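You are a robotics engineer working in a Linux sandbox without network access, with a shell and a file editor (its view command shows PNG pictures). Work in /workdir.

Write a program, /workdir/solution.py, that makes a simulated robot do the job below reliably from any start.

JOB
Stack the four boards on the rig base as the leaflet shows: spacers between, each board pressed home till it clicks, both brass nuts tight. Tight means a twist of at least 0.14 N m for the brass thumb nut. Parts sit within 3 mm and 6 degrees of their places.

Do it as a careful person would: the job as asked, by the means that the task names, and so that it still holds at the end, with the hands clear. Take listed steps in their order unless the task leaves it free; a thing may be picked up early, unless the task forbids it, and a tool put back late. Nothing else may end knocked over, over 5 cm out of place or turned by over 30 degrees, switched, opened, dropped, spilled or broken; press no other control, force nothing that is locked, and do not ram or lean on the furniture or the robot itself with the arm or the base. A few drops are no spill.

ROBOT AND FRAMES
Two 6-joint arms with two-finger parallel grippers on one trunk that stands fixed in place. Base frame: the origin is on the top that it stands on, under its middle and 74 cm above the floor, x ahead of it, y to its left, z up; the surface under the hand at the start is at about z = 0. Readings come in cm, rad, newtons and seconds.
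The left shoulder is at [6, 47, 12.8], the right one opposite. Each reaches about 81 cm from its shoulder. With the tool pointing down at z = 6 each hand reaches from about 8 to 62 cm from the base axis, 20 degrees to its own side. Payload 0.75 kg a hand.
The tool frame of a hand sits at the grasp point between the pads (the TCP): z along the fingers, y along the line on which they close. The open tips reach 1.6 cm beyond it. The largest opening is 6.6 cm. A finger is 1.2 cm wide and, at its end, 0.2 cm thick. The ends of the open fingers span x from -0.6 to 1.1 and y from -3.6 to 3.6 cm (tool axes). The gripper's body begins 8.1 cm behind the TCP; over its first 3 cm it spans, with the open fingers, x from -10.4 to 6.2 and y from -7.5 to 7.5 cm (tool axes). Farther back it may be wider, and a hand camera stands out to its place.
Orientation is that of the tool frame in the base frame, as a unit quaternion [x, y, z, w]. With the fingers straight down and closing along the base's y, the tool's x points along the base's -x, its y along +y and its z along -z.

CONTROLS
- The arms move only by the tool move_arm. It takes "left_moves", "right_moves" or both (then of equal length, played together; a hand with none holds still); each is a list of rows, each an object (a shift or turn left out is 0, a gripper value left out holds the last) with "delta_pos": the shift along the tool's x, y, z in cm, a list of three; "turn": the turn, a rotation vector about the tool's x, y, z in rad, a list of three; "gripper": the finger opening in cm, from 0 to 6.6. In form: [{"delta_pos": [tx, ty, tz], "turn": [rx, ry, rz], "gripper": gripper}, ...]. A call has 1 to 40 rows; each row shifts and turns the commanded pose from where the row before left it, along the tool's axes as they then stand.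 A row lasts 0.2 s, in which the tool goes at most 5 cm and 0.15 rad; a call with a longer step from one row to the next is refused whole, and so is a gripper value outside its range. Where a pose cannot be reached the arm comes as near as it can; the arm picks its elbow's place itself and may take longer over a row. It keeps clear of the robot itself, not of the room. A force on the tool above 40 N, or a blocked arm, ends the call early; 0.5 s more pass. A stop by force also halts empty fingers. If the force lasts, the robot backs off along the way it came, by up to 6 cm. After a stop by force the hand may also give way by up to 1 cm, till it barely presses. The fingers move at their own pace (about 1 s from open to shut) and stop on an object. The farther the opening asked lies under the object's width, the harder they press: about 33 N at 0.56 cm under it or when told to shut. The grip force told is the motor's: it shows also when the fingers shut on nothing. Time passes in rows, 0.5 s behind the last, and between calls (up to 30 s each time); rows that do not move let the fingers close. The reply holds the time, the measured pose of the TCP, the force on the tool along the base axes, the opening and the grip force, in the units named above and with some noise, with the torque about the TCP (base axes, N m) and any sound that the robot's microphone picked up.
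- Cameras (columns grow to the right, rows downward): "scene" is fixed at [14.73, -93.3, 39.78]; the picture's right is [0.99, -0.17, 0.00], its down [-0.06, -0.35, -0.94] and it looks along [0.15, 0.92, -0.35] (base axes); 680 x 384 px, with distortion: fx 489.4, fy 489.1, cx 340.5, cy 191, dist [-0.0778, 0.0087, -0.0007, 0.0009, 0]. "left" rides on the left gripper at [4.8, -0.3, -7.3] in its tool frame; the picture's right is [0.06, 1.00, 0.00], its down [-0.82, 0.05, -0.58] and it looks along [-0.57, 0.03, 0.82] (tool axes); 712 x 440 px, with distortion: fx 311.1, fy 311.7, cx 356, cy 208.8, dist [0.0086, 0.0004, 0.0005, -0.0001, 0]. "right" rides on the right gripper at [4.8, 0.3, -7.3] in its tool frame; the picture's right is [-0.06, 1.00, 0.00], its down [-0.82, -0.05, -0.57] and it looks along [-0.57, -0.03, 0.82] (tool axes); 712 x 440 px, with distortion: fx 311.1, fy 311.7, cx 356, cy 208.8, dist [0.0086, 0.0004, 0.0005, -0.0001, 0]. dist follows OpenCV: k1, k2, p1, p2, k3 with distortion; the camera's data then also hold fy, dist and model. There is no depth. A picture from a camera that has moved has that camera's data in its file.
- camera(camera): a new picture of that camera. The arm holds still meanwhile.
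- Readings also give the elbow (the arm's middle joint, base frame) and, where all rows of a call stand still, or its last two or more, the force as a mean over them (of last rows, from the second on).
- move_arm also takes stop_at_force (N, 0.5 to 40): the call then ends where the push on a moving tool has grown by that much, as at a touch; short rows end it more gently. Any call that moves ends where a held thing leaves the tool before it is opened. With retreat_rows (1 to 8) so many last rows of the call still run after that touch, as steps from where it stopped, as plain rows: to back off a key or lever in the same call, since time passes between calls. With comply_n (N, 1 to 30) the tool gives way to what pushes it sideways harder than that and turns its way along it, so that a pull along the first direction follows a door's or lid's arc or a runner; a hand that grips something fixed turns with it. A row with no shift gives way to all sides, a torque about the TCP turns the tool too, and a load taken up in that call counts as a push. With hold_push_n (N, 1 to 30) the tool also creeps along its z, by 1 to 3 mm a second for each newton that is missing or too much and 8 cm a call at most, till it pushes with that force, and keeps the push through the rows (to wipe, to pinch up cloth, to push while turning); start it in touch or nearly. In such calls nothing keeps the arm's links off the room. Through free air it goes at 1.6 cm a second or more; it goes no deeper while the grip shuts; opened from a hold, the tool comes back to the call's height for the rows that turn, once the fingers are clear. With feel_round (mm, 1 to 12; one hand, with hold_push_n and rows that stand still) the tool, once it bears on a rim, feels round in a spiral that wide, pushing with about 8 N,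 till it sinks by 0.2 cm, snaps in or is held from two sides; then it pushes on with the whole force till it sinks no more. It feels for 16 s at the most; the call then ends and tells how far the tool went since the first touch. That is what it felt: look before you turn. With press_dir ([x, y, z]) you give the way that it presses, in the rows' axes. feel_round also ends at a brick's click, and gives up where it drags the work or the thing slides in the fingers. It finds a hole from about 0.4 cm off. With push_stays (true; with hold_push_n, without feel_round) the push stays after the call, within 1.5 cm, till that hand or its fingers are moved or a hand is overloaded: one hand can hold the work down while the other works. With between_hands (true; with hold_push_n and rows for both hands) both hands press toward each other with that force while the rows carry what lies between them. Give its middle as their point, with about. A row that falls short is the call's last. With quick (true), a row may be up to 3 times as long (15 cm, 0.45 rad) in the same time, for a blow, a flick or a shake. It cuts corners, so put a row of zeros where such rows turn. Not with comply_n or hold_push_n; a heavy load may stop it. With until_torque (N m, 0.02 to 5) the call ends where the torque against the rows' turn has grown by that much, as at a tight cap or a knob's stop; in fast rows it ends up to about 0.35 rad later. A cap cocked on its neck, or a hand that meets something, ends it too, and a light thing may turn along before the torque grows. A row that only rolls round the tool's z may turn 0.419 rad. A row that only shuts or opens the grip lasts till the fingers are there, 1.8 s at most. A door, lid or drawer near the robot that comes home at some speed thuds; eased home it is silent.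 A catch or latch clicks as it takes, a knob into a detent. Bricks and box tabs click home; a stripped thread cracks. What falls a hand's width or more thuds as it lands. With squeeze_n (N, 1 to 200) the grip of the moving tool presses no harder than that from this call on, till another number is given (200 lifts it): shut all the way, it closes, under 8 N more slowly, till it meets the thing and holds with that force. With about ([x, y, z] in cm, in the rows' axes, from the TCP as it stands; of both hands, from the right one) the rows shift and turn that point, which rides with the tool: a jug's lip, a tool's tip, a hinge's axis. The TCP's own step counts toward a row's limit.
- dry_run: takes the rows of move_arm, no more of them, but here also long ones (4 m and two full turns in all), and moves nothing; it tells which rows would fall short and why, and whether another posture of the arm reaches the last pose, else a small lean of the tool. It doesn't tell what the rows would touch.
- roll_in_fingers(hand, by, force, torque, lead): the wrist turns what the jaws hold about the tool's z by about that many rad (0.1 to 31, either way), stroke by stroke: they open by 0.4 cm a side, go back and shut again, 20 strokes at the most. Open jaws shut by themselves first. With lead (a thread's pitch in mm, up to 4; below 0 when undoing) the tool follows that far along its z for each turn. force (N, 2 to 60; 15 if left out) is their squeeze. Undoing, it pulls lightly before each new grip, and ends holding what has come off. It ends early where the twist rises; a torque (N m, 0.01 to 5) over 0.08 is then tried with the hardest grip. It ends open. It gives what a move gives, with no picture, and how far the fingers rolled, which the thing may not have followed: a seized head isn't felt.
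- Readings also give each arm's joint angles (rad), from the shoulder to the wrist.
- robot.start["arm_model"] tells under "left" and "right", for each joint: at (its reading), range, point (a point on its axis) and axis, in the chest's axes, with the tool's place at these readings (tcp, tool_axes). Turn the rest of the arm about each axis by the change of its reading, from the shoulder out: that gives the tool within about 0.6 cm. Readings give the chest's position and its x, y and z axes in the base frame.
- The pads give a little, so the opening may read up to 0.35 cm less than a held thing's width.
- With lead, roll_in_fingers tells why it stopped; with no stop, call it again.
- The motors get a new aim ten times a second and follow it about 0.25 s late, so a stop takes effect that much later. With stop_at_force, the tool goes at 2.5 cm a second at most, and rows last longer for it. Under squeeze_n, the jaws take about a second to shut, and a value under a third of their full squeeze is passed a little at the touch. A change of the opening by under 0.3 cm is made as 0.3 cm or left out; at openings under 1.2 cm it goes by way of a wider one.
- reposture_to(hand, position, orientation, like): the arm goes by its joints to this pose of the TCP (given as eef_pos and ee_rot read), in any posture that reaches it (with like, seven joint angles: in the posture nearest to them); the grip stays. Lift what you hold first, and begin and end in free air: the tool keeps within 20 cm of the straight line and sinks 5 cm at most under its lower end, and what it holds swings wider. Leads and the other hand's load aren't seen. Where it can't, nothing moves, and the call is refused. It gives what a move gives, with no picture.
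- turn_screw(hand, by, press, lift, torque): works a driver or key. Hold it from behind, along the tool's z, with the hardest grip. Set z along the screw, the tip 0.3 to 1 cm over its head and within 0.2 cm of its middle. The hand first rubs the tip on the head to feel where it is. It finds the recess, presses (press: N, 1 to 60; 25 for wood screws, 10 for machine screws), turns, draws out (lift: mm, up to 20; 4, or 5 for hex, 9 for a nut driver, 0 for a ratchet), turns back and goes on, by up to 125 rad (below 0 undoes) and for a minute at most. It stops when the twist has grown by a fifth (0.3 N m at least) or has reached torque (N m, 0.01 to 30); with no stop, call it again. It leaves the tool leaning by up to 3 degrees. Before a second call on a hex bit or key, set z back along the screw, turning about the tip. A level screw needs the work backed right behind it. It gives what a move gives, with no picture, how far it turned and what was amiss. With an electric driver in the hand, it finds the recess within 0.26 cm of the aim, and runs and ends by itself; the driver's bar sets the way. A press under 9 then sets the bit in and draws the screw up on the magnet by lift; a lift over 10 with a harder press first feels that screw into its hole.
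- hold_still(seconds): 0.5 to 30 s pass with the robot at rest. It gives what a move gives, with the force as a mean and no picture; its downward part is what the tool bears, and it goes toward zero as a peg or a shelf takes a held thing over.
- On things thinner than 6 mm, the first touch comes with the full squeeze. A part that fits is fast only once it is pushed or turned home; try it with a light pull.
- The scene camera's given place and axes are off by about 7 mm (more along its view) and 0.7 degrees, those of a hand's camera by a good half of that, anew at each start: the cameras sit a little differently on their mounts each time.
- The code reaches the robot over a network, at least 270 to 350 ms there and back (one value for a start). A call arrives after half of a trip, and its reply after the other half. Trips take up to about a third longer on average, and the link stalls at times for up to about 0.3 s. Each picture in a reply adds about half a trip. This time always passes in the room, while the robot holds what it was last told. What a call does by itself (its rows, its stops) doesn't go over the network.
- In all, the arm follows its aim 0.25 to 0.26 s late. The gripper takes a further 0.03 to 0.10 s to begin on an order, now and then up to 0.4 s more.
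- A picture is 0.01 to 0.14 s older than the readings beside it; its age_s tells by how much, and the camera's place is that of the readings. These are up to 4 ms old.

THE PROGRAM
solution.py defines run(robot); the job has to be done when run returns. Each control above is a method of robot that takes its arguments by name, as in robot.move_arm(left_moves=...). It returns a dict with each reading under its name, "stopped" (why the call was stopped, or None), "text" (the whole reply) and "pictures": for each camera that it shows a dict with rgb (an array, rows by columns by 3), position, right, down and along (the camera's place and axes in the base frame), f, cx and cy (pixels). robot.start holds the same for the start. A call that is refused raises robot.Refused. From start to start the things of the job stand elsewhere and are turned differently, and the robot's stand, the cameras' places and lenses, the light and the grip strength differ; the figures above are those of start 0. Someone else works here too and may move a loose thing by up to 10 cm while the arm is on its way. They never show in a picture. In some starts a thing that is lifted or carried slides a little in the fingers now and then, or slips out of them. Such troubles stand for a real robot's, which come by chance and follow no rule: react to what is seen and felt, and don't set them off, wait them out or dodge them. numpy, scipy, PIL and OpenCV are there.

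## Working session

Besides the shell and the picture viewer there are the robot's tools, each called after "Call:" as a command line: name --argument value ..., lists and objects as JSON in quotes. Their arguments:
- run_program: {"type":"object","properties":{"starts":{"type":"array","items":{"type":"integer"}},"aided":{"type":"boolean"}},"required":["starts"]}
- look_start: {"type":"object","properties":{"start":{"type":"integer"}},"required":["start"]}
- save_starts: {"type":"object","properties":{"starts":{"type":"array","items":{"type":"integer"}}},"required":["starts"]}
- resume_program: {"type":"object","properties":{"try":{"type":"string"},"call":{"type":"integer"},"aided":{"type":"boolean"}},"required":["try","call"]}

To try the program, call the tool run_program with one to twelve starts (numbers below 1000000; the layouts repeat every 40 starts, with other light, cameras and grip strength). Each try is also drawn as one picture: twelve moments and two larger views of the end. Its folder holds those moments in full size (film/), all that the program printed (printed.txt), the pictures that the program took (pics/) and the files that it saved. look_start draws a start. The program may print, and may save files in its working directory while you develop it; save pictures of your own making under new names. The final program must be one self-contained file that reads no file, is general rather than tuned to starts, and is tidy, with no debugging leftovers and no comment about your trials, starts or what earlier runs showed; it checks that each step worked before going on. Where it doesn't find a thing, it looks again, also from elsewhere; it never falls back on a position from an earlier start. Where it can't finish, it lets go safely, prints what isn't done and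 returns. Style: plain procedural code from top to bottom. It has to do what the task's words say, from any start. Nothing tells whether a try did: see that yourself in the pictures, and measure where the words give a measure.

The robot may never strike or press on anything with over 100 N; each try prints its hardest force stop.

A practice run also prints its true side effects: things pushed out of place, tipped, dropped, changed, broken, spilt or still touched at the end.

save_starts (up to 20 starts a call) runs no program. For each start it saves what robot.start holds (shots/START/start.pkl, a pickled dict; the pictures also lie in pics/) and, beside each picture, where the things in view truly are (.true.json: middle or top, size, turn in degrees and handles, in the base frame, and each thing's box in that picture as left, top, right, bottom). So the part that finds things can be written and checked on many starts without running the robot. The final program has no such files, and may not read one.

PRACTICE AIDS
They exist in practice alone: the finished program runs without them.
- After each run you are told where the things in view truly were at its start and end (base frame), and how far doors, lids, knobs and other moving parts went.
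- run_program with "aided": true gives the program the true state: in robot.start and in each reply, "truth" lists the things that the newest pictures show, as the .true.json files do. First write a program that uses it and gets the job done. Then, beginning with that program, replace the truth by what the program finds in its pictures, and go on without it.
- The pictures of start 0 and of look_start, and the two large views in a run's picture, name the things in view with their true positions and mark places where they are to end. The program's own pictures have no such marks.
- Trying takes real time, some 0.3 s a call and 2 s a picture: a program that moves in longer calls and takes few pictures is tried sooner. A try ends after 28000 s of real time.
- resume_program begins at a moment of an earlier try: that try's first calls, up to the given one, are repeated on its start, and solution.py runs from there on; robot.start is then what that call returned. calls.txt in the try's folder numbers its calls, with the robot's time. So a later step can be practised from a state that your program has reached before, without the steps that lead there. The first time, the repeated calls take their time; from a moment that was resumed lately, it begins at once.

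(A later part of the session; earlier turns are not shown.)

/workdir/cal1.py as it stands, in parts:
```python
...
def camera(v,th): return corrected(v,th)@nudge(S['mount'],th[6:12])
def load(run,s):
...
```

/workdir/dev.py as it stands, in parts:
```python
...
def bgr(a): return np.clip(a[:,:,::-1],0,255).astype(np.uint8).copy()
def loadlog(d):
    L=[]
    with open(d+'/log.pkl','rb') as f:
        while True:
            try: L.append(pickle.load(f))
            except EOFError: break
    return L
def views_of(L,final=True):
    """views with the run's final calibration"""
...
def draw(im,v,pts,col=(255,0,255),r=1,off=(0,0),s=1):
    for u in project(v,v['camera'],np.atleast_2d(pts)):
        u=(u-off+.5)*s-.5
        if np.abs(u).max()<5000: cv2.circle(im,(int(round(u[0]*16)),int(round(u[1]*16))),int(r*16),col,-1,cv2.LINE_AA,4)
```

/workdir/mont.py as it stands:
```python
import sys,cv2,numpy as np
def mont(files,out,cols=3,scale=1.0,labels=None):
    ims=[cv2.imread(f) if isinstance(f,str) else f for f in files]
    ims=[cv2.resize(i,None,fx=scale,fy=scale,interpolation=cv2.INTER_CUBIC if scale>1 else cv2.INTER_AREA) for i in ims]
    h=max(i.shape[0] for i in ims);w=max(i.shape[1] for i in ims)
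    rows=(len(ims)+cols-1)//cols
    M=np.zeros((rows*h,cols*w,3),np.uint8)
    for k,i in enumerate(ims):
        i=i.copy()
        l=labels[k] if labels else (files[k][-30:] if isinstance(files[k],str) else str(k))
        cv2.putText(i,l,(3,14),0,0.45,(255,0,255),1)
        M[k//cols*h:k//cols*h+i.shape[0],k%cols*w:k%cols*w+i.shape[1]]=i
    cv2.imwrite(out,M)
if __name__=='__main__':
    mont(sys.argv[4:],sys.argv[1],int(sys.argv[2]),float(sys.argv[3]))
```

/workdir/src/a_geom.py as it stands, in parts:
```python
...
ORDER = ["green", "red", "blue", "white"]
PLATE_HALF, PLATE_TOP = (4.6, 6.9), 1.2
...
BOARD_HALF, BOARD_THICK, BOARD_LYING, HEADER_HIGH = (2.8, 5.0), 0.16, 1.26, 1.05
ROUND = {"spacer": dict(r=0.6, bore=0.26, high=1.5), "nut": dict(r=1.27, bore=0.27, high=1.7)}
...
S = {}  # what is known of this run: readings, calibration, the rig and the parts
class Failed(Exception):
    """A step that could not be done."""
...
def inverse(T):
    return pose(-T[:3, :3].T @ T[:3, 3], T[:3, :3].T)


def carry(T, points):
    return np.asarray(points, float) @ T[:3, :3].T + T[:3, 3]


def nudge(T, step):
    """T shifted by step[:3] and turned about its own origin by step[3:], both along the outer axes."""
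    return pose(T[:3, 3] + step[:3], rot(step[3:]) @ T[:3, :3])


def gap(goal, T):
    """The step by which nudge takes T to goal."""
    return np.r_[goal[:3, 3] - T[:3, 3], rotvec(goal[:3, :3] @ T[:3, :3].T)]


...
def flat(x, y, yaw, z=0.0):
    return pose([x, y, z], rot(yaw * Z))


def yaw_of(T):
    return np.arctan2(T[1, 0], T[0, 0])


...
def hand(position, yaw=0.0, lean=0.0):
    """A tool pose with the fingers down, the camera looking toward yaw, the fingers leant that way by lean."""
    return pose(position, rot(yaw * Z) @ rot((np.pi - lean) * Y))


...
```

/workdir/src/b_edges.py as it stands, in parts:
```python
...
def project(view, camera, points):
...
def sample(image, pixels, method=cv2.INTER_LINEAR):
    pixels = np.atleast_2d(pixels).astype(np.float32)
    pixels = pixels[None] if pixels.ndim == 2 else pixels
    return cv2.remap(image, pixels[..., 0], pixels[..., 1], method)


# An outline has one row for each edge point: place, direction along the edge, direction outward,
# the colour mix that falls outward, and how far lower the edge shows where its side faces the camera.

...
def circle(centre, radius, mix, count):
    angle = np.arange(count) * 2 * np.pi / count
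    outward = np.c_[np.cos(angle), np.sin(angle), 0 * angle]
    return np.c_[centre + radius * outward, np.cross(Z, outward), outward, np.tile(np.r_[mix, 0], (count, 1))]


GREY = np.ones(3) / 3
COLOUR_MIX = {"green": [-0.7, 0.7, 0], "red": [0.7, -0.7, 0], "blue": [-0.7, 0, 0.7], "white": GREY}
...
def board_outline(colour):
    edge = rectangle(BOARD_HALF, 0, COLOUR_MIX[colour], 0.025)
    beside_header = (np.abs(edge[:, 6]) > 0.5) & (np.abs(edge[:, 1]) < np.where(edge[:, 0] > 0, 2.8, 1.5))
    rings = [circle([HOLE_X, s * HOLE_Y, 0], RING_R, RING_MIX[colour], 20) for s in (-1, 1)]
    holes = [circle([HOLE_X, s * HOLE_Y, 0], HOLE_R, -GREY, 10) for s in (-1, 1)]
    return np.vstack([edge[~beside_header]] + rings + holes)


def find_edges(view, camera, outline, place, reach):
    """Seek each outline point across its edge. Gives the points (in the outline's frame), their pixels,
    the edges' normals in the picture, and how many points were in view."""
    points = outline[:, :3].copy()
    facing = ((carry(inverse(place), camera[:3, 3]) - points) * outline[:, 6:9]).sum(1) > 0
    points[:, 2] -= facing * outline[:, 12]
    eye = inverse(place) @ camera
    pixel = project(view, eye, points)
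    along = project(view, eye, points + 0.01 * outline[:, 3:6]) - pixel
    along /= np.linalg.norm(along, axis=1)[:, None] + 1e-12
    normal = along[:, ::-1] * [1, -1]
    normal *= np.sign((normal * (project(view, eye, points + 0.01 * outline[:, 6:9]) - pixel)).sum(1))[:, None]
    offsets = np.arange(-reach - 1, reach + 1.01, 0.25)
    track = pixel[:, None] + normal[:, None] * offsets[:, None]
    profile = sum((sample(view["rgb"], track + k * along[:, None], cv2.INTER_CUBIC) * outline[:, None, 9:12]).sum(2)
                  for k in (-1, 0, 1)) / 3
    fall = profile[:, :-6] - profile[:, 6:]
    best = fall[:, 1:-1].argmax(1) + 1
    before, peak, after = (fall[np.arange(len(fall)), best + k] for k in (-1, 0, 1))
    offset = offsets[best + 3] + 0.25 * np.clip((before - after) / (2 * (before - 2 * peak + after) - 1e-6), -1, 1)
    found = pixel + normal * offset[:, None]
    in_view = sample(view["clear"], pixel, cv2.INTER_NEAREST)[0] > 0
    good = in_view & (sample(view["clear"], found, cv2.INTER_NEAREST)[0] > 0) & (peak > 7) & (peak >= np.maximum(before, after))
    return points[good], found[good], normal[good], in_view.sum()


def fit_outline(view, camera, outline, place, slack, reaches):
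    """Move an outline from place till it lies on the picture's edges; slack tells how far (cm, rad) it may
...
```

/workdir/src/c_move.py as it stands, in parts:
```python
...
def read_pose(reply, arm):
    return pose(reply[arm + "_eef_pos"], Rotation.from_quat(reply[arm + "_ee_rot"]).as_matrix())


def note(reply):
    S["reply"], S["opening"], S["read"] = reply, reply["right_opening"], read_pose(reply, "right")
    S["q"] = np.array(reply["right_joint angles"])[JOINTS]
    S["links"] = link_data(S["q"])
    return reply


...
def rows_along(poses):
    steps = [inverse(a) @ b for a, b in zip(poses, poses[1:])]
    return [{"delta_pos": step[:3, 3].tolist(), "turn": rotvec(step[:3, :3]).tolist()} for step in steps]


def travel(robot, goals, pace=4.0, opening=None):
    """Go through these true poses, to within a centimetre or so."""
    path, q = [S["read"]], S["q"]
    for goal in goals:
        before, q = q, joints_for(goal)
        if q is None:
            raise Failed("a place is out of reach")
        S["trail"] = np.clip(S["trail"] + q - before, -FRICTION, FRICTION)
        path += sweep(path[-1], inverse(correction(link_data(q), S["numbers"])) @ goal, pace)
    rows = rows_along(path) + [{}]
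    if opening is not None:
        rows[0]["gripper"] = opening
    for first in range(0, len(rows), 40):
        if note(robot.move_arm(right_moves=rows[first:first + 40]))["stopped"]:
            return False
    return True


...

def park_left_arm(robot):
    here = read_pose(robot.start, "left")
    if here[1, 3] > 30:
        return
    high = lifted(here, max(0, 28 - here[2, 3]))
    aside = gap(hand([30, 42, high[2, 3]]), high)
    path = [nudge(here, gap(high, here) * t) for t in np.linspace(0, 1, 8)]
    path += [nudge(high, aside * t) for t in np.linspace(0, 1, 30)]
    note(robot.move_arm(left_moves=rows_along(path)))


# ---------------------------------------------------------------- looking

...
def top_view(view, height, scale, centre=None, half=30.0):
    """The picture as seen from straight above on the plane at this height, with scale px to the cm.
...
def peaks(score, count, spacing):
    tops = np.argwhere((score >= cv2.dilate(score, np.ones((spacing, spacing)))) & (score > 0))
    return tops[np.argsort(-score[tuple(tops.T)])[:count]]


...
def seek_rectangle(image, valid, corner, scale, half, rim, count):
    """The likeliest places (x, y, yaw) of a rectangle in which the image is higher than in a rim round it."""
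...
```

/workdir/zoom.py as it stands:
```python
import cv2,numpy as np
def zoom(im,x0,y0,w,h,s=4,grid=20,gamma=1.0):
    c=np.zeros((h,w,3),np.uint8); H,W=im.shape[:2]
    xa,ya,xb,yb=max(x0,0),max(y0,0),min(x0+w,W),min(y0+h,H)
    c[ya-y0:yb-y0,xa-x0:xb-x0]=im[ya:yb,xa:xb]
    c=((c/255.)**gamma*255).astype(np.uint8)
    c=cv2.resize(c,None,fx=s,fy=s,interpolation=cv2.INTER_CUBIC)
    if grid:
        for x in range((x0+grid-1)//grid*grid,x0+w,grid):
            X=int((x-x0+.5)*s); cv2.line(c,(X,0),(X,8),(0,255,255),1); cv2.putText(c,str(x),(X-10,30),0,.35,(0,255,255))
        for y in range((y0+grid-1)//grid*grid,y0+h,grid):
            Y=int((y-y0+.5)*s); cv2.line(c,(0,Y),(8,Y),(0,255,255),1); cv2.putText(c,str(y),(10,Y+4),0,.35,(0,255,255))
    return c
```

```bash
cd /workdir; cat > tmp/t8.py <<'E'
exec(open('dev.py').read())
for s in (14,19,27,36):
    L=[e for e in loadlog(f'runs/010_start{s}') if e[0]=='call' and 'right_eef_pos' in e[4]]
    st=pickle.load(open(f'shots/{s}/start.pkl','rb'))
    e=L[0]; print(s,list(e[3]),st['left_eef_pos'],st['left_ee_rot'],st['left_joint angles'],e[4]['left_eef_pos'],e[4]['stopped'],[l for l in e[4]['text'].split('\n') if not l.startswith(('left_','right_','chest'))])
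    print([e[4]['left_eef_pos'] for e in L][::4])
for s in range(40):
    if s!=15: st=pickle.load(open(f'shots/{s}/start.pkl','rb')); print(s,st['left_eef_pos'],st['right_eef_pos'],end='; ')
E
python3 tmp/t8.py
```

```text
14 ['left_moves'] [28.75, 1.32, 21.0] [0.004, 1.0, 0.01, -0.005] [1.108, 0.628, 0.0, 0.695, 0.002, 1.843, 1.1] [28.65, 1.51, 25.18] None ['clock: 1.7', 'left hand out of reach, approached as far as the arm can: row 5 (row 5: joint 5 at its end (1 is at the shoulder); short by 1.1 cm and 0.0 rad)', "left joints allow a turn about the tool's z of: [4.014, -1.92]"]
[[28.65, 1.51, 25.18], [28.65, 1.46, 25.18], [28.66, 1.44, 25.15], [28.64, 1.42, 25.1], [28.67, 1.4, 25.07], [32.33, 3.36, 25.04]]
19 ['left_moves'] [28.73, 1.16, 20.97] [0.004, 1.0, 0.011, -0.005] [1.11, 0.637, 0.0, 0.679, 0.0, 1.85, 1.103] [28.61, 1.38, 24.83] None ['clock: 1.5', 'left hand out of reach, approached as far as the arm can: row 4 (row 4: joint 5 at its end (1 is at the shoulder); short by 0.5 cm and 0.0 rad)', "left joints allow a turn about the tool's z of: [4.014, -1.92]"]
[[28.61, 1.38, 24.83], [28.67, 1.33, 24.84], [28.83, 1.41, 24.79], [29.1, 1.53, 24.67]]
27 ['left_moves'] [34.95, 4.19, 20.95] [0.004, 1.0, 0.01, -0.008] [0.976, 0.672, 0.0, 0.616, 0.002, 1.878, 0.967] [34.8, 4.44, 24.2] None ['clock: 1.5', 'left hand out of reach, approached as far as the arm can: row 4 (row 4: the arm is stretched; short by 1.1 cm and 0.0 rad)', "left joints allow a turn about the tool's z of: [4.014, -2.094]"]
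[[34.8, 4.44, 24.2], [34.82, 4.4, 24.18], [34.85, 4.36, 24.11], [35.46, 4.84, 24.07]]
36 ['left_moves'] [28.74, -0.38, 20.99] [0.004, 1.0, 0.011, -0.005] [1.122, 0.752, 0.0, 0.469, 0.002, 1.944, 1.114] [28.64, -0.2, 22.55] None ['clock: 1.2', 'left hand out of reach, approached as far as the arm can: row 2 (row 2: the arm is stretched; short by 0.6 cm and 0.0 rad)', "left joints allow a turn about the tool's z of: [4.014, -1.92]"]
[[28.64, -0.2, 22.55], [28.63, -0.17, 22.6], [28.66, -0.21, 22.57], [28.67, -0.24, 22.54], [28.66, -0.24, 22.49], [29.93, 0.42, 22.53], [26.85, -0.94, 17.44], [26.95, -0.92, 17.81], [26.93, -0.87, 18.01]]
0 [39.6, 47.12, 25.85] [26.44, -38.41, 26.5]; 1 [28.71, -0.99, 21.01] [28.1, -31.08, 29.91]; 2 [28.7, -1.04, 20.93] [29.85, -37.59, 25.05]; 3 [39.55, 46.94, 24.94] [27.24, -41.2, 25.64]; 4 [39.46, 46.86, 20.23] [30.49, -36.68, 31.51]; 5 [39.45, 46.89, 20.15] [32.07, -32.0, 32.27]; 6 [28.74, -0.1, 20.98] [28.41, -44.35, 31.95]; 7 [39.44, 46.99, 20.19] [28.74, -30.49, 33.31]; 8 [39.59, 47.16, 25.72] [28.97, -43.95, 26.38]; 9 [39.43, 47.17, 20.17] [32.86, -38.87, 33.82]; 10 [39.58, 47.2, 27.94] [24.8, -38.15, 28.63]; 11 [39.57, 46.88, 25.72] [35.26, -43.06, 26.39]; 12 [39.45, 47.04, 20.19] [36.9, -39.85, 31.25]; 13 [28.74, 1.14, 21.01] [34.23, -39.74, 26.17]; 14 [28.75, 1.32, 21.0] [39.05, -43.83, 26.61]; 16 [39.44, 46.93, 20.17] [28.48, -34.59, 30.78]; 17 [39.6, 47.19, 26.26] [25.67, -39.73, 26.94]; 18 [39.45, 46.96, 20.23] [35.34, -40.27, 32.08]; 19 [28.73, 1.16, 20.97] [39.43, -46.88, 20.46]; 20 [28.75, -0.8, 21.0] [34.9, -49.03, 32.52]; 21 [39.52, 47.09, 24.46] [35.83, -44.14, 25.16]; 22 [28.73, 0.58, 20.96] [29.82, -29.46, 33.43]; 23 [39.44, 46.86, 20.15] [35.77, -38.93, 30.34]; 24 [39.46, 47.17, 20.21] [34.84, -46.34, 31.69]; 25 [34.5, 7.12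, 21.07] [39.43, -46.85, 20.43]; 26 [39.56, 46.85, 24.4] [29.44, -35.22, 25.24]; 27 [34.95, 4.19, 20.95] [39.46, -46.87, 20.17]; 28 [39.45, 47.05, 20.24] [27.47, -31.63, 32.99]; 29 [28.7, -0.41, 20.93] [28.07, -31.12, 33.17]; 30 [28.73, -0.83, 21.04] [32.13, -37.48, 33.48]; 31 [28.73, -0.36, 21.0] [29.3, -38.15, 33.09]; 32 [28.72, -1.0, 21.04] [29.16, -35.6, 26.5]; 33 [39.44, 46.83, 20.2] [32.85, -42.4, 34.0]; 34 [39.56, 47.12, 25.04] [33.61, -38.26, 25.81]; 35 [39.55, 47.18, 24.46] [26.53, -41.29, 25.09]; 36 [28.74, -0.38, 20.99] [28.7, -42.18, 26.25]; 37 [39.45, 46.87, 20.2] [29.13, -30.1, 34.06]; 38 [39.39, 46.9, 20.19] [29.36, -36.46, 31.36]; 39 [39.54, 47.15, 24.53] [31.66, -36.99, 25.3]; 
```

```bash
cd /workdir; python3 - <<'E'
p='/workdir/src/c_move.py'; s=open(p).read()
a=s.index("def park_left_arm"); b=s.index("# ---------------------------------------------------------------- looking")
s=s[:a]+'''def park_left_arm(robot):
    for _ in range(3):
        here = read_pose(S["reply"], "left")
        if here[1, 3] > 33:
            return
        aside = gap(hand([28, 42, max(here[2, 3], 23)]), here)
        note(robot.move_arm(left_moves=rows_along([nudge(here, aside * t) for t in np.linspace(0, 1, 22)])))
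    raise Failed("the left arm could not be moved aside")


'''+s[b:]
s=s.replace('''        if note(robot.move_arm(right_moves=rows[first:first + 40]))["stopped"]:
''','''        reply = note(robot.move_arm(right_moves=rows[first:first + 40]))
        if reply["stopped"] or "out of reach" in reply["text"]:
''')
open(p,'w').write(s)
E
cat > tmp/t9.py <<'E'
exec(open('dev.py').read())
ims=[];lab=[]
for s in (1,3,36,38):
    V=views_of(loadlog(f'runs/010_start{s}'))
    for v in V:
        if v['tag']=='hover': ims.append(zoom(bgr(v['rgb']),270,0,200,150,1.5,0)); lab.append(f"{s} {v['n']}")
mont(ims,'tmp/m1.png',6,1,lab)
ims=[];lab=[]
for s in (1,3,36,38):
    V=views_of(loadlog(f'runs/010_start{s}'))
    for v in V:
        if v['tag']=='board': ims.append(zoom(bgr(v['rgb']),200,0,340,290,1.2,0)); lab.append(f"{s} {v['n']}")
mont(ims,'tmp/m2.png',4,1,lab)
E
python3 tmp/t9.py
```

```text
(no output)
```

View /workdir/tmp/m1.png

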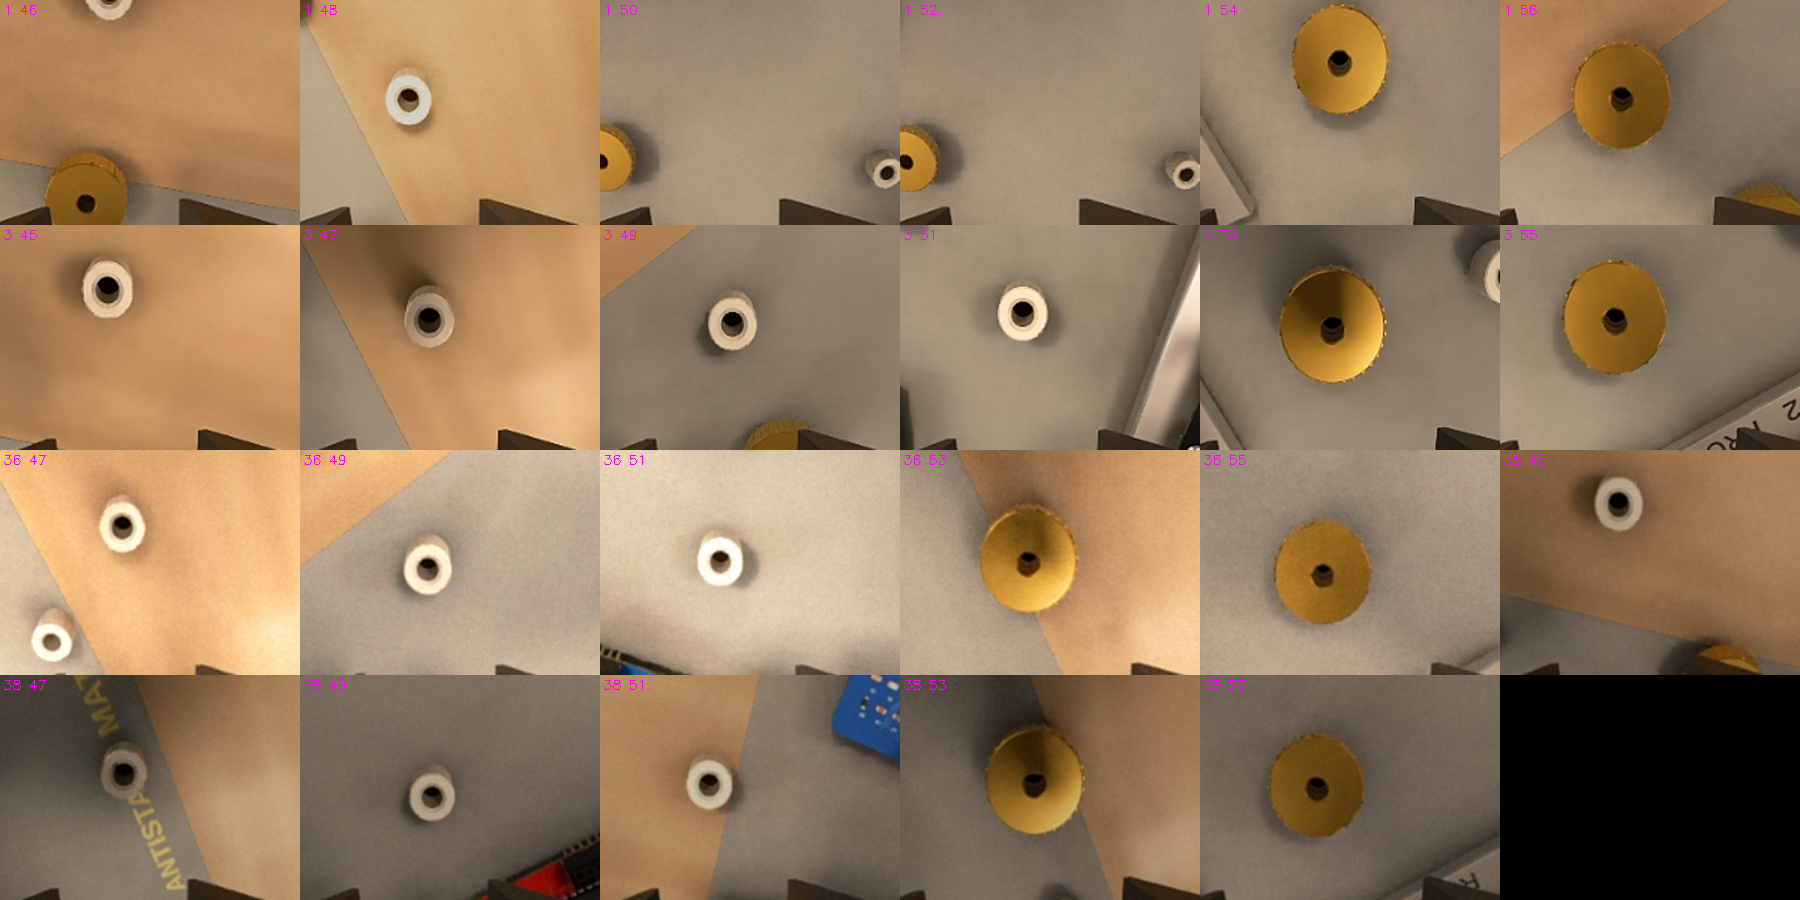

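View /workdir/tmp/m2.png

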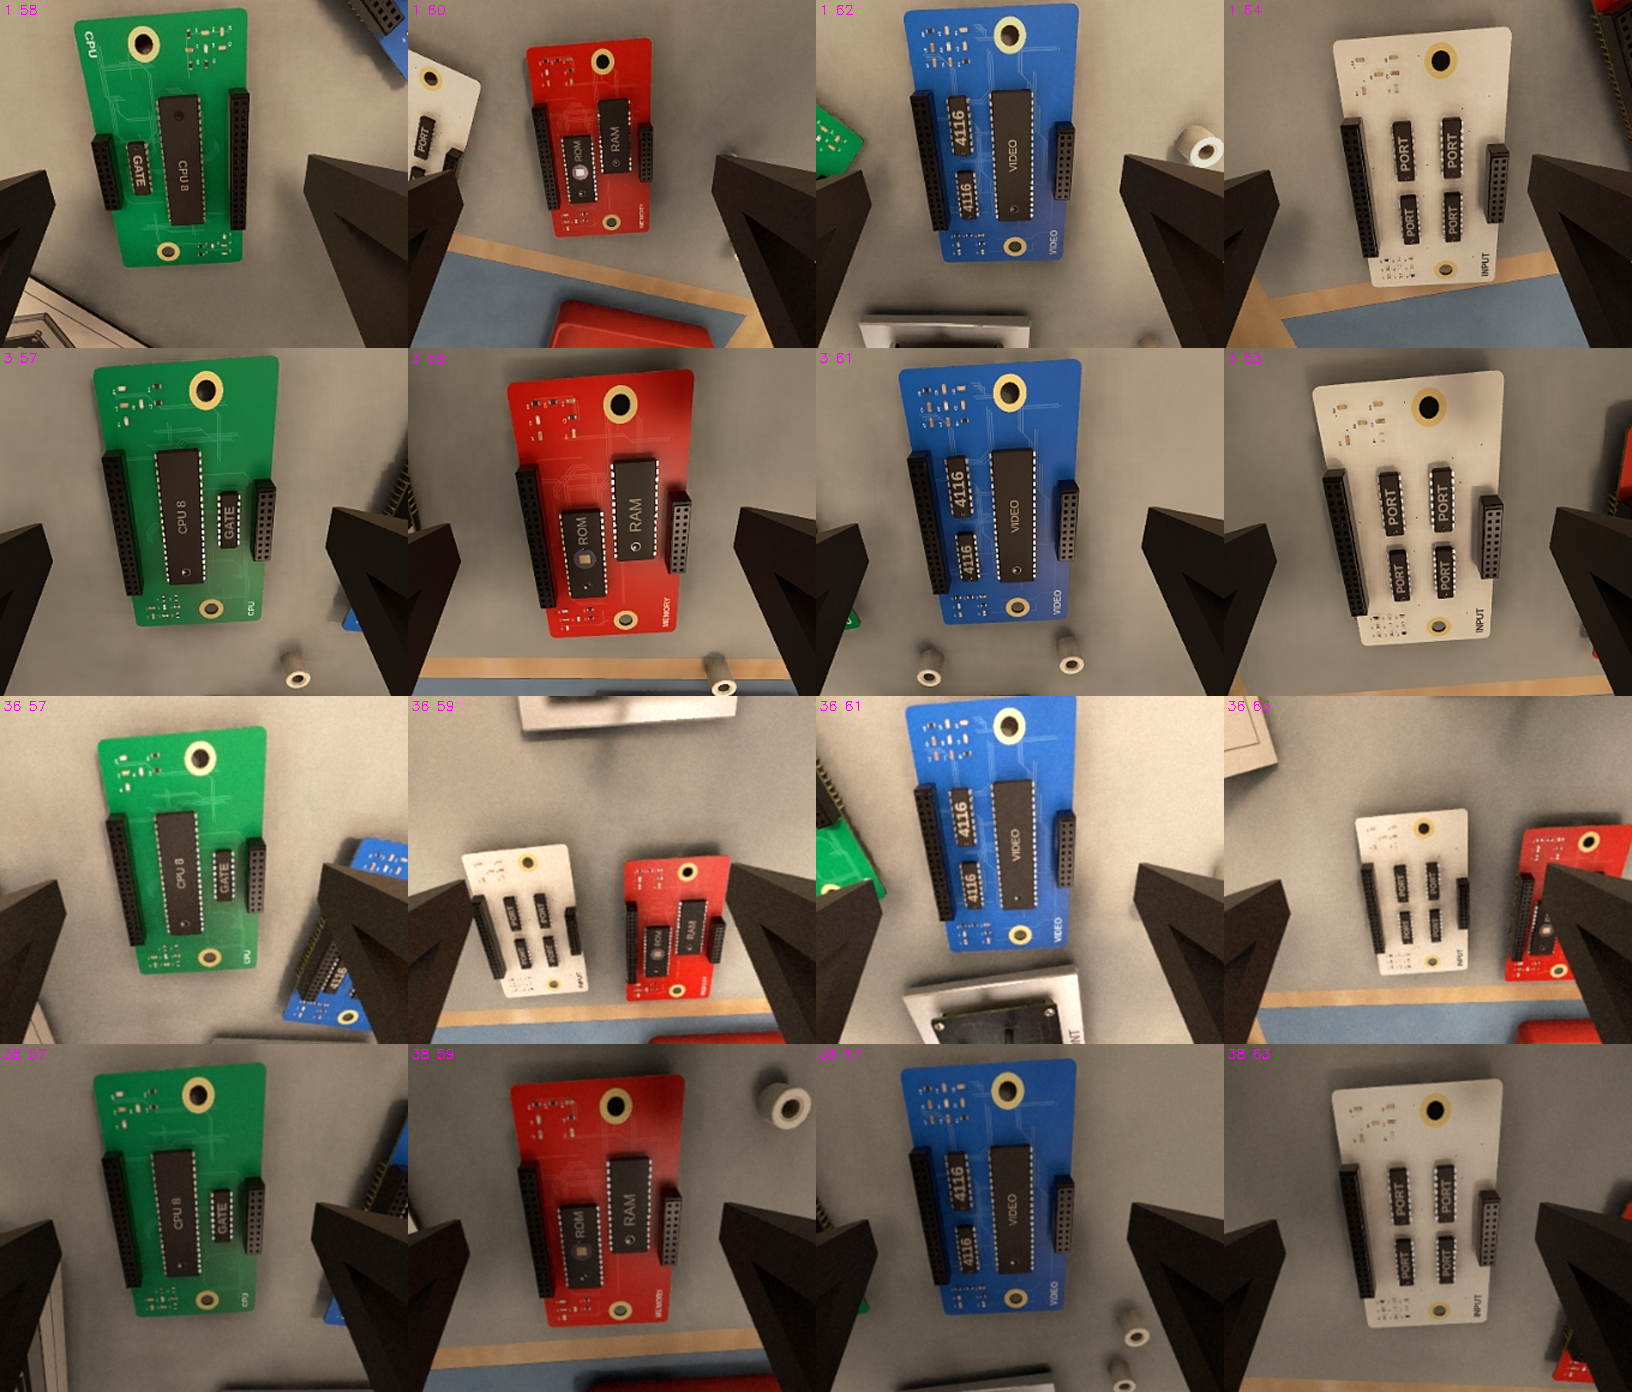

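```bash
cd /workdir; python3 - <<'E'
p='/workdir/src/b_edges.py'; s=open(p).read()
s=s.replace('''# the colour mix that falls outward, and how far lower the edge shows where its side faces the camera.''','''# the colour mix that falls outward (zeros: any change of colour), and how far lower the edge shows where
# its side faces the camera.''')
s=s.replace('''    profile = sum((sample(view["rgb"], track + k * along[:, None], cv2.INTER_CUBIC) * outline[:, None, 9:12]).sum(2)
                  for k in (-1, 0, 1)) / 3
    fall = profile[:, :-6] - profile[:, 6:]
''','''    profile = sum(sample(view["rgb"], track + k * along[:, None], cv2.INTER_CUBIC) for k in (-1, 0, 1)) / 3
    change, mix = profile[:, :-6] - profile[:, 6:], outline[:, None, 9:12]
    fall = np.where(mix.any(2), (change * mix).sum(2), np.linalg.norm(change, axis=2))
''')
s=s.replace('''def find_edges(''','''def round_outline(kind):
    top = ROUND[kind]["high"] * Z
    return np.vstack([circle(top, ROUND[kind]["r"], np.zeros(3), 36), circle(top, ROUND[kind]["bore"], -GREY, 12)])


def find_edges(''')
open(p,'w').write(s)
E
cat > src/d_find.py <<'E'


# ---------------------------------------------------------------- finding the loose parts

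def round_about(image, radius):
    """The image as seen from each pixel in eight directions, radius px away."""
    shifts = [np.float32([[1, 0, radius * np.cos(a)], [0, 1, radius * np.sin(a)]]) for a in np.arange(8) * np.pi / 4]
    return np.stack([cv2.warpAffine(image, shift, image.shape[1::-1], borderMode=cv2.BORDER_REPLICATE) for shift in shifts])


def seek_round(view, kind, centre=None, half=26.0):
    """Spacers or nuts that stand on the table: a list of (pose, how well it fits)."""
    scale, size = 10, ROUND[kind]
    image, valid, corner = top_view(view, size["high"], scale, centre, half)
    image = cv2.GaussianBlur(np.log(image + 12), (0, 0), 0.7)
    face, beyond = round_about(image, (size["r"] - 0.16) * scale), round_about(image, (size["r"] + 0.2) * scale)
    hole = np.sort(round_about(image[..., 1], 0.44 * scale), 0)[1] - image[..., 1]
    if kind == "spacer":
        rim = 2 * np.sort((face - beyond)[..., 2], 0)[3]
        rim *= np.median(face[..., 0] - face[..., 2], 0) < 0.55
    else:
        rim = np.sort(np.linalg.norm(face - beyond, axis=3), 0)[2]
        rim *= (np.sort(face[..., 0] - face[..., 2], 0)[2] > 0.6) | (np.sort(face[..., 1], 0)[2] > 5.4)
    valid = cv2.erode(valid.astype(np.uint8), np.ones((int(2 * size["r"] * scale),) * 2))
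    score, found = np.sqrt(np.maximum(np.minimum(hole, 4 * rim), 0) * np.maximum(np.minimum(rim, hole), 0)) * valid, []
    for top in peaks(score - 0.12, 14, scale + 1):
        place, share, _, _ = fit_outline(view, view["camera"], round_outline(kind), flat(*(corner + top / scale), 0),
                                         [0.2, 0.2, 0, 0, 0, 0], (3, 2, 1.5))
        if share > 0.45:
            found.append((place, share * score[tuple(top)]))
    return found


def fit_board(view, colour, place, slack=0.6):
    """Fit a board that lies on the table, whichever way round it is turned."""
    outline, fits = board_outline(colour), []
    for turn in (0, np.pi):
        start = nudge(place, np.r_[0, 0, 0, 0, 0, turn])
        fits.append(fit_outline(view, view["camera"], outline, start, [slack, slack, 0.15, 0.01, 0.01, 0.15], (9, 6, 4, 3, 2, 2)))
    rings = [fit_outline(view, view["camera"], outline[outline[:, 12] == 0], fit[0], [0.02] * 3 + [0.002] * 3, (2,))[2] for fit in fits]
    fit = fits[int(np.argmax(rings))]
    return fit if fit[1] > 0.6 and fit[2] > 55 and max(rings) > 12 + min(rings) else None


def seek_board(view, colour, centre=None, half=26.0):
    """The fit of the board of this colour, if it lies in view."""
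    scale = 4
    image, valid, corner = top_view(view, BOARD_LYING, scale, centre, half)
    valid &= image.max(2) > 0.45 * np.median(image.max(2)[valid]) if valid.any() else False
    shade = np.log(image + 12) @ np.array(COLOUR_MIX[colour] if colour != "white" else [0, 0, 1.0])
    if colour == "green":
        shade = np.minimum(shade, np.log(image + 12) @ [0, 1.0, -1.0])
    for x, y, yaw in seek_rectangle(shade, valid, corner, scale, BOARD_HALF, 0.8, 3):
        fit = None if on_rig(flat(x, y, 0)) else fit_board(view, colour, flat(x, y, yaw, BOARD_LYING))
        if fit and colour_of(view, fit[0]) == colour:
            return fit
    return None


def colour_of(view, board):
    spots = project(view, view["camera"], carry(board, [[x, y, 0] for x in (-2, -1.5, 0.4) for y in (-4.5, -3.5, 3.5, 4.5)]))
    seen = sample(view["clear"], spots, cv2.INTER_NEAREST)[0] > 0
    rgb = np.median(sample(view["rgb"], spots)[0][seen], 0) if seen.any() else np.zeros(3)
    return None if rgb.max() < 30 else "white" if rgb.min() > 0.55 * rgb.max() else ["red", "green", "blue"][rgb.argmax()]


def on_rig(place):
    return (np.abs(carry(inverse(S["rig"]), place[:3, 3])[:2]) < PLATE_HALF).all()
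E
cat > tmp/t10.py <<'E'
exec(open('dev.py').read())
tags=sys.argv[1].split(',')
for s in map(int,sys.argv[2:]):
    L=loadlog(f'runs/010_start{s}'); V=views_of(L); T={(t['name'],tuple(t['centre'])):t for e in L if e[0]=='call' for t in e[4].get('truth',[])}
    rig=[t for t in T.values() if t['name']=='rig base'][0]; O=S['rig']@inverse(flat(*rig['centre'][:2],0)); t0=time.time(); n=0
    good={'spacer':[],'nut':[]};bad={'spacer':[],'nut':[]};miss={'spacer':0,'nut':0};B=[]
    boards=[flat(*carry(O,t['centre'])[:2],np.radians(t['yaw']+90)) for t in T.values() if 'rig board' in t['name']]
    for v in V:
        if v['tag'] not in tags: continue
        n+=1
        for kind,name in (('spacer','nylon spacer'),('nut','brass thumb nut')):
            P=np.array([carry(O,t['centre']) for t in T.values() if t['name']==name]); F=seek_round(v,kind); hit=set()
            for p,q in F:
                d=np.linalg.norm(P[:,:2]-p[:2,3],axis=1)
                if d.min()<.7: good[kind].append((q,d.min())); hit.add(d.argmin())
                elif not on_rig(p) and not any((np.abs(carry(inverse(b),p[:3,3])[:2])<BOARD_HALF).all() for b in boards): bad[kind].append((round(q,2),v['n'],p[:2,3].round(0).tolist()))
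            for i,p in enumerate(P):
                p=p*[1,1,0]+1.5*Z; u=project(v,v['camera'],p+np.array([[1,1,0],[1,-1,0],[-1,1,0],[-1,-1,0]])*1.3); r=p-v['camera'][:3,3]
                if i not in hit and (sample(v['clear'],u,cv2.INTER_NEAREST)>0).all() and -r[2]>.72*np.linalg.norm(r) and np.abs(r[:2]).max()<20: miss[kind]+=1; print('  miss',kind,v['n'],u.mean(0))
        for c in ORDER:
            t=[t for t in T.values() if t['name']==c+' rig board'][0]; b=flat(*carry(O,t['centre'])[:2],np.radians(t['yaw']+90)+yaw_of(O),BOARD_LYING)
            f=seek_board(v,c); vis=(sample(v['clear'],project(v,v['camera'],carry(b,board_outline(c)[:,:3])),cv2.INTER_NEAREST)>0).mean(); r=b[:3,3]-v['camera'][:3,3]
            if f is not None:
                g=gap(f[0],b); B.append(c[0])
                if np.abs(g[:2]).max()>.5 or abs(g[5])>.04: print('  WRONG',c,v['n'],g,f[1:3])
            elif vis>.8 and -r[2]>.72*np.linalg.norm(r): print('  miss',c,v['n'],round(vis,2))
    print(s,'s/view',round((time.time()-t0)/n,2),''.join(sorted(B)))
    for k in good: g=np.array(good[k]); print(' ',k,len(g),'miss',miss[k],'q',np.percentile(g[:,0],[0,10,50]),'err',np.percentile(g[:,1],[50,100]),'bad',sorted(bad[k],reverse=True)[:6],len(bad[k]))
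E
python3 tmp/t10.py cal,survey,hover,board 1 3 36 38
```

```text
  miss red 16 0.85
  miss nut 18 [516.83  56.54]
  miss nut 28 [448.43  88.12]
  miss white 28 1.0
  miss white 40 1.0
  miss nut 42 [206.25  31.11]
  miss white 42 1.0
  miss nut 44 [205.92  30.82]
  miss white 44 1.0
1 s/view 1.38 bbbbbbbbgggggrrrrrrrw
  spacer 58 miss 0 q [0.36 0.71 0.86] err [0.07 0.2 ] bad [(np.float64(0.25), 30, [64.0, -48.0]), (np.float64(0.24), 30, [57.0, -34.0]), (np.float64(0.23), 30, [61.0, -35.0]), (np.float64(0.22), 30, [64.0, -46.0]), (np.float64(0.22), 30, [64.0, -50.0]), (np.float64(0.19), 30, [56.0, -35.0])] 13
  nut 15 miss 4 q [0.61 0.61 0.81] err [0.06 0.11] bad [(np.float64(0.24), 32, [57.0, -43.0]), (np.float64(0.22), 32, [57.0, -49.0])] 2
  miss white 39 1.0
  miss white 41 1.0
  miss red 59 1.0
3 s/view 1.32 bbbbggggrrrrrwww
  spacer 47 miss 0 q [0.7  0.82 0.97] err [0.06 0.14] bad [(np.float64(0.53), 29, [57.0, -29.0]), (np.float64(0.37), 31, [59.0, -29.0]), (np.float64(0.35), 31, [58.0, -36.0]), (np.float64(0.34), 31, [58.0, -34.0]), (np.float64(0.33), 31, [59.0, -28.0]), (np.float64(0.3), 41, [57.0, 0.0])] 41
  nut 18 miss 0 q [0.43 0.5  0.72] err [0.05 0.16] bad [(np.float64(0.22), 3, [52.0, -31.0]), (np.float64(0.19), 3, [51.0, -37.0]), (np.float64(0.15), 43, [66.0, -18.0]), (np.float64(0.1), 31, [51.0, -29.0])] 4
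  miss white 28 1.0
  miss white 38 1.0
  miss white 40 1.0
  miss white 42 1.0
  miss white 44 1.0
  miss blue 51 0.92
36 s/view 1.24 bbbbbbbggggggrrrrrrrwww
  spacer 44 miss 0 q [0.48 0.56 0.78] err [0.07 0.16] bad [(np.float64(0.28), 30, [49.0, -36.0]), (np.float64(0.28), 30, [48.0, -37.0]), (np.float64(0.26), 30, [49.0, -36.0]), (np.float64(0.19), 30, [50.0, -36.0]), (np.float64(0.17), 32, [50.0, -36.0]), (np.float64(0.16), 30, [49.0, -37.0])] 18
  nut 15 miss 0 q [0.44 0.49 0.82] err [0.07 0.13] bad [(np.float64(0.11), 38, [12.0, -11.0]), (np.float64(0.07), 34, [48.0, -33.0])] 2
  miss red 3 0.82
  miss nut 27 [482.35  33.52]
  miss white 31 0.86
  miss white 37 1.0
  miss white 39 1.0
  miss white 41 1.0
  miss spacer 47 [351.49  64.45]
38 s/view 1.22 bbbbbgggggrrrwww
  spacer 46 miss 1 q [0.68 0.72 0.9 ] err [0.04 0.11] bad [(np.float64(0.23), 43, [48.0, -24.0]), (np.float64(0.2), 25, [48.0, -22.0]), (np.float64(0.19), 27, [49.0, -22.0]), (np.float64(0.18), 43, [56.0, -10.0]), (np.float64(0.18), 13, [48.0, -23.0]), (np.float64(0.18), 3, [53.0, -39.0])] 33
  nut 13 miss 1 q [0.48 0.68 0.8 ] err [0.05 0.13] bad [(np.float64(0.18), 33, [47.0, -35.0]), (np.float64(0.16), 43, [62.0, -20.0]), (np.float64(0.08), 33, [48.0, -29.0])] 3
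```

```bash
cd /workdir; cat > tmp/t11.py <<'E'
exec(open('dev.py').read())
ims=[];lab=[]
for s,items in {1:[('nut',18,517,56),('nut',28,448,88),('nut',42,206,31),('white',28),('white',42)],3:[('white',39),('red',59)],36:[('white',28),('white',40)],38:[('nut',27,482,33),('spacer',47,351,64),('white',39)]}.items():
    L=loadlog(f'runs/010_start{s}'); V={v['n']:v for v in views_of(L)}; T={(t['name'],tuple(t['centre'])):t for e in L if e[0]=='call' for t in e[4].get('truth',[])}
    rig=[t for t in T.values() if t['name']=='rig base'][0]; O=S['rig']@inverse(flat(*rig['centre'][:2],0))
    for it in items:
        v=V[it[1]]
        if len(it)==4: ims.append(zoom(bgr(v['rgb']),it[2]-50,it[3]-50,100,100,4,0))
        else:
            c=it[0];t=[t for t in T.values() if t['name']==c+' rig board'][0]; b=flat(*carry(O,t['centre'])[:2],np.radians(t['yaw']+90)+yaw_of(O),BOARD_LYING)
            ol=board_outline(c)
            fits=[fit_outline(v,v['camera'],ol,nudge(b,np.r_[0,0,0,0,0,a]),[.6,.6,.15,.01,.01,.15],(9,6,4,3,2,2)) for a in (0,np.pi)]
            rings=[fit_outline(v, v["camera"], ol[ol[:, 12] == 0], fit[0], [0.02] * 3 + [0.002] * 3, (2,))[2] for fit in fits]
            image, valid, corner = top_view(v, BOARD_LYING, 4, None, 26); valid &= image.max(2) > 0.45 * np.median(image.max(2)[valid])
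            print(s,it,[f[1:3] for f in fits],rings,colour_of(v,b),b[:2,3],np.array(seek_rectangle(np.log(image+12)[...,2],valid,corner,4,BOARD_HALF,.8,4)).ravel())
            u=project(v,v['camera'],b[:3,3]).astype(int); w=100 if c=='white' else 200; im=zoom(bgr(v['rgb']),u[0]-w//2-10,u[1]-w//2-10,w+20,w+20,400/(w+20),0); draw(im,v,carry(fits[0][0],ol[:,:3]),off=u-w//2-10,s=400/(w+20)); ims.append(im)
        lab.append(f'{s} {it}')
mont(ims,'tmp/m1.png',4,1,lab)
E
python3 tmp/t11.py
```

```text
1 ('white', 28) [(np.float64(0.96875), 124), (np.float64(0.46875), 60)] [57, 4] white [44.08 -2.58] [ 42.07  -5.19  -1.4   39.57 -12.44  -1.4   54.57 -18.19   0.    54.32 -10.94  -1.05]
1 ('white', 42) [(np.float64(0.9921875), 127), (np.float64(0.4921875), 63)] [60, 5] white [44.08 -2.58] [38.91 -2.65  0.35 27.91  0.6   0.17 30.16 -9.4   0.17 29.16 -6.65  0.35]
3 ('white', 39) [(np.float64(1.0), 128), (np.float64(0.5234375), 67)] [60, 7] white [38.3  -6.61] [24.96 11.39  0.   26.46  2.64 -1.57 35.71 -4.36 -1.57 23.21 -6.11  0.  ]
3 ('red', 59) [(np.float64(0.96875), 124), (np.float64(0.5), 64)] [60, 7] red [28.4  -5.04] [33.3  -2.73  0.17 25.05 -6.73 -1.4  24.8  -3.73  0.87 29.8   3.02 -1.05]
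36 ('white', 28) [(np.float64(0.984375), 126), (np.float64(0.4765625), 61)] [60, 3] white [35.62 -4.11] [ 47.93 -11.75  -1.05  43.68 -37.    -1.4   28.18 -12.25  -0.7   47.68 -20.    -1.4 ]
36 ('white', 40) [(np.float64(1.0), 128), (np.float64(0.53125), 68)] [60, 7] white [35.62 -4.11] [23.23  3.11 -1.57 22.23  0.86  0.   24.73 12.11  0.   34.48  0.11 -1.4 ]
38 ('white', 39) [(np.float64(1.0), 128), (np.float64(0.4765625), 61)] [60, 1] white [36.93 -7.96] [24.78 11.31  0.   33.78 -4.94  1.4  31.28 12.31  0.   26.28  2.56 -1.57]
```

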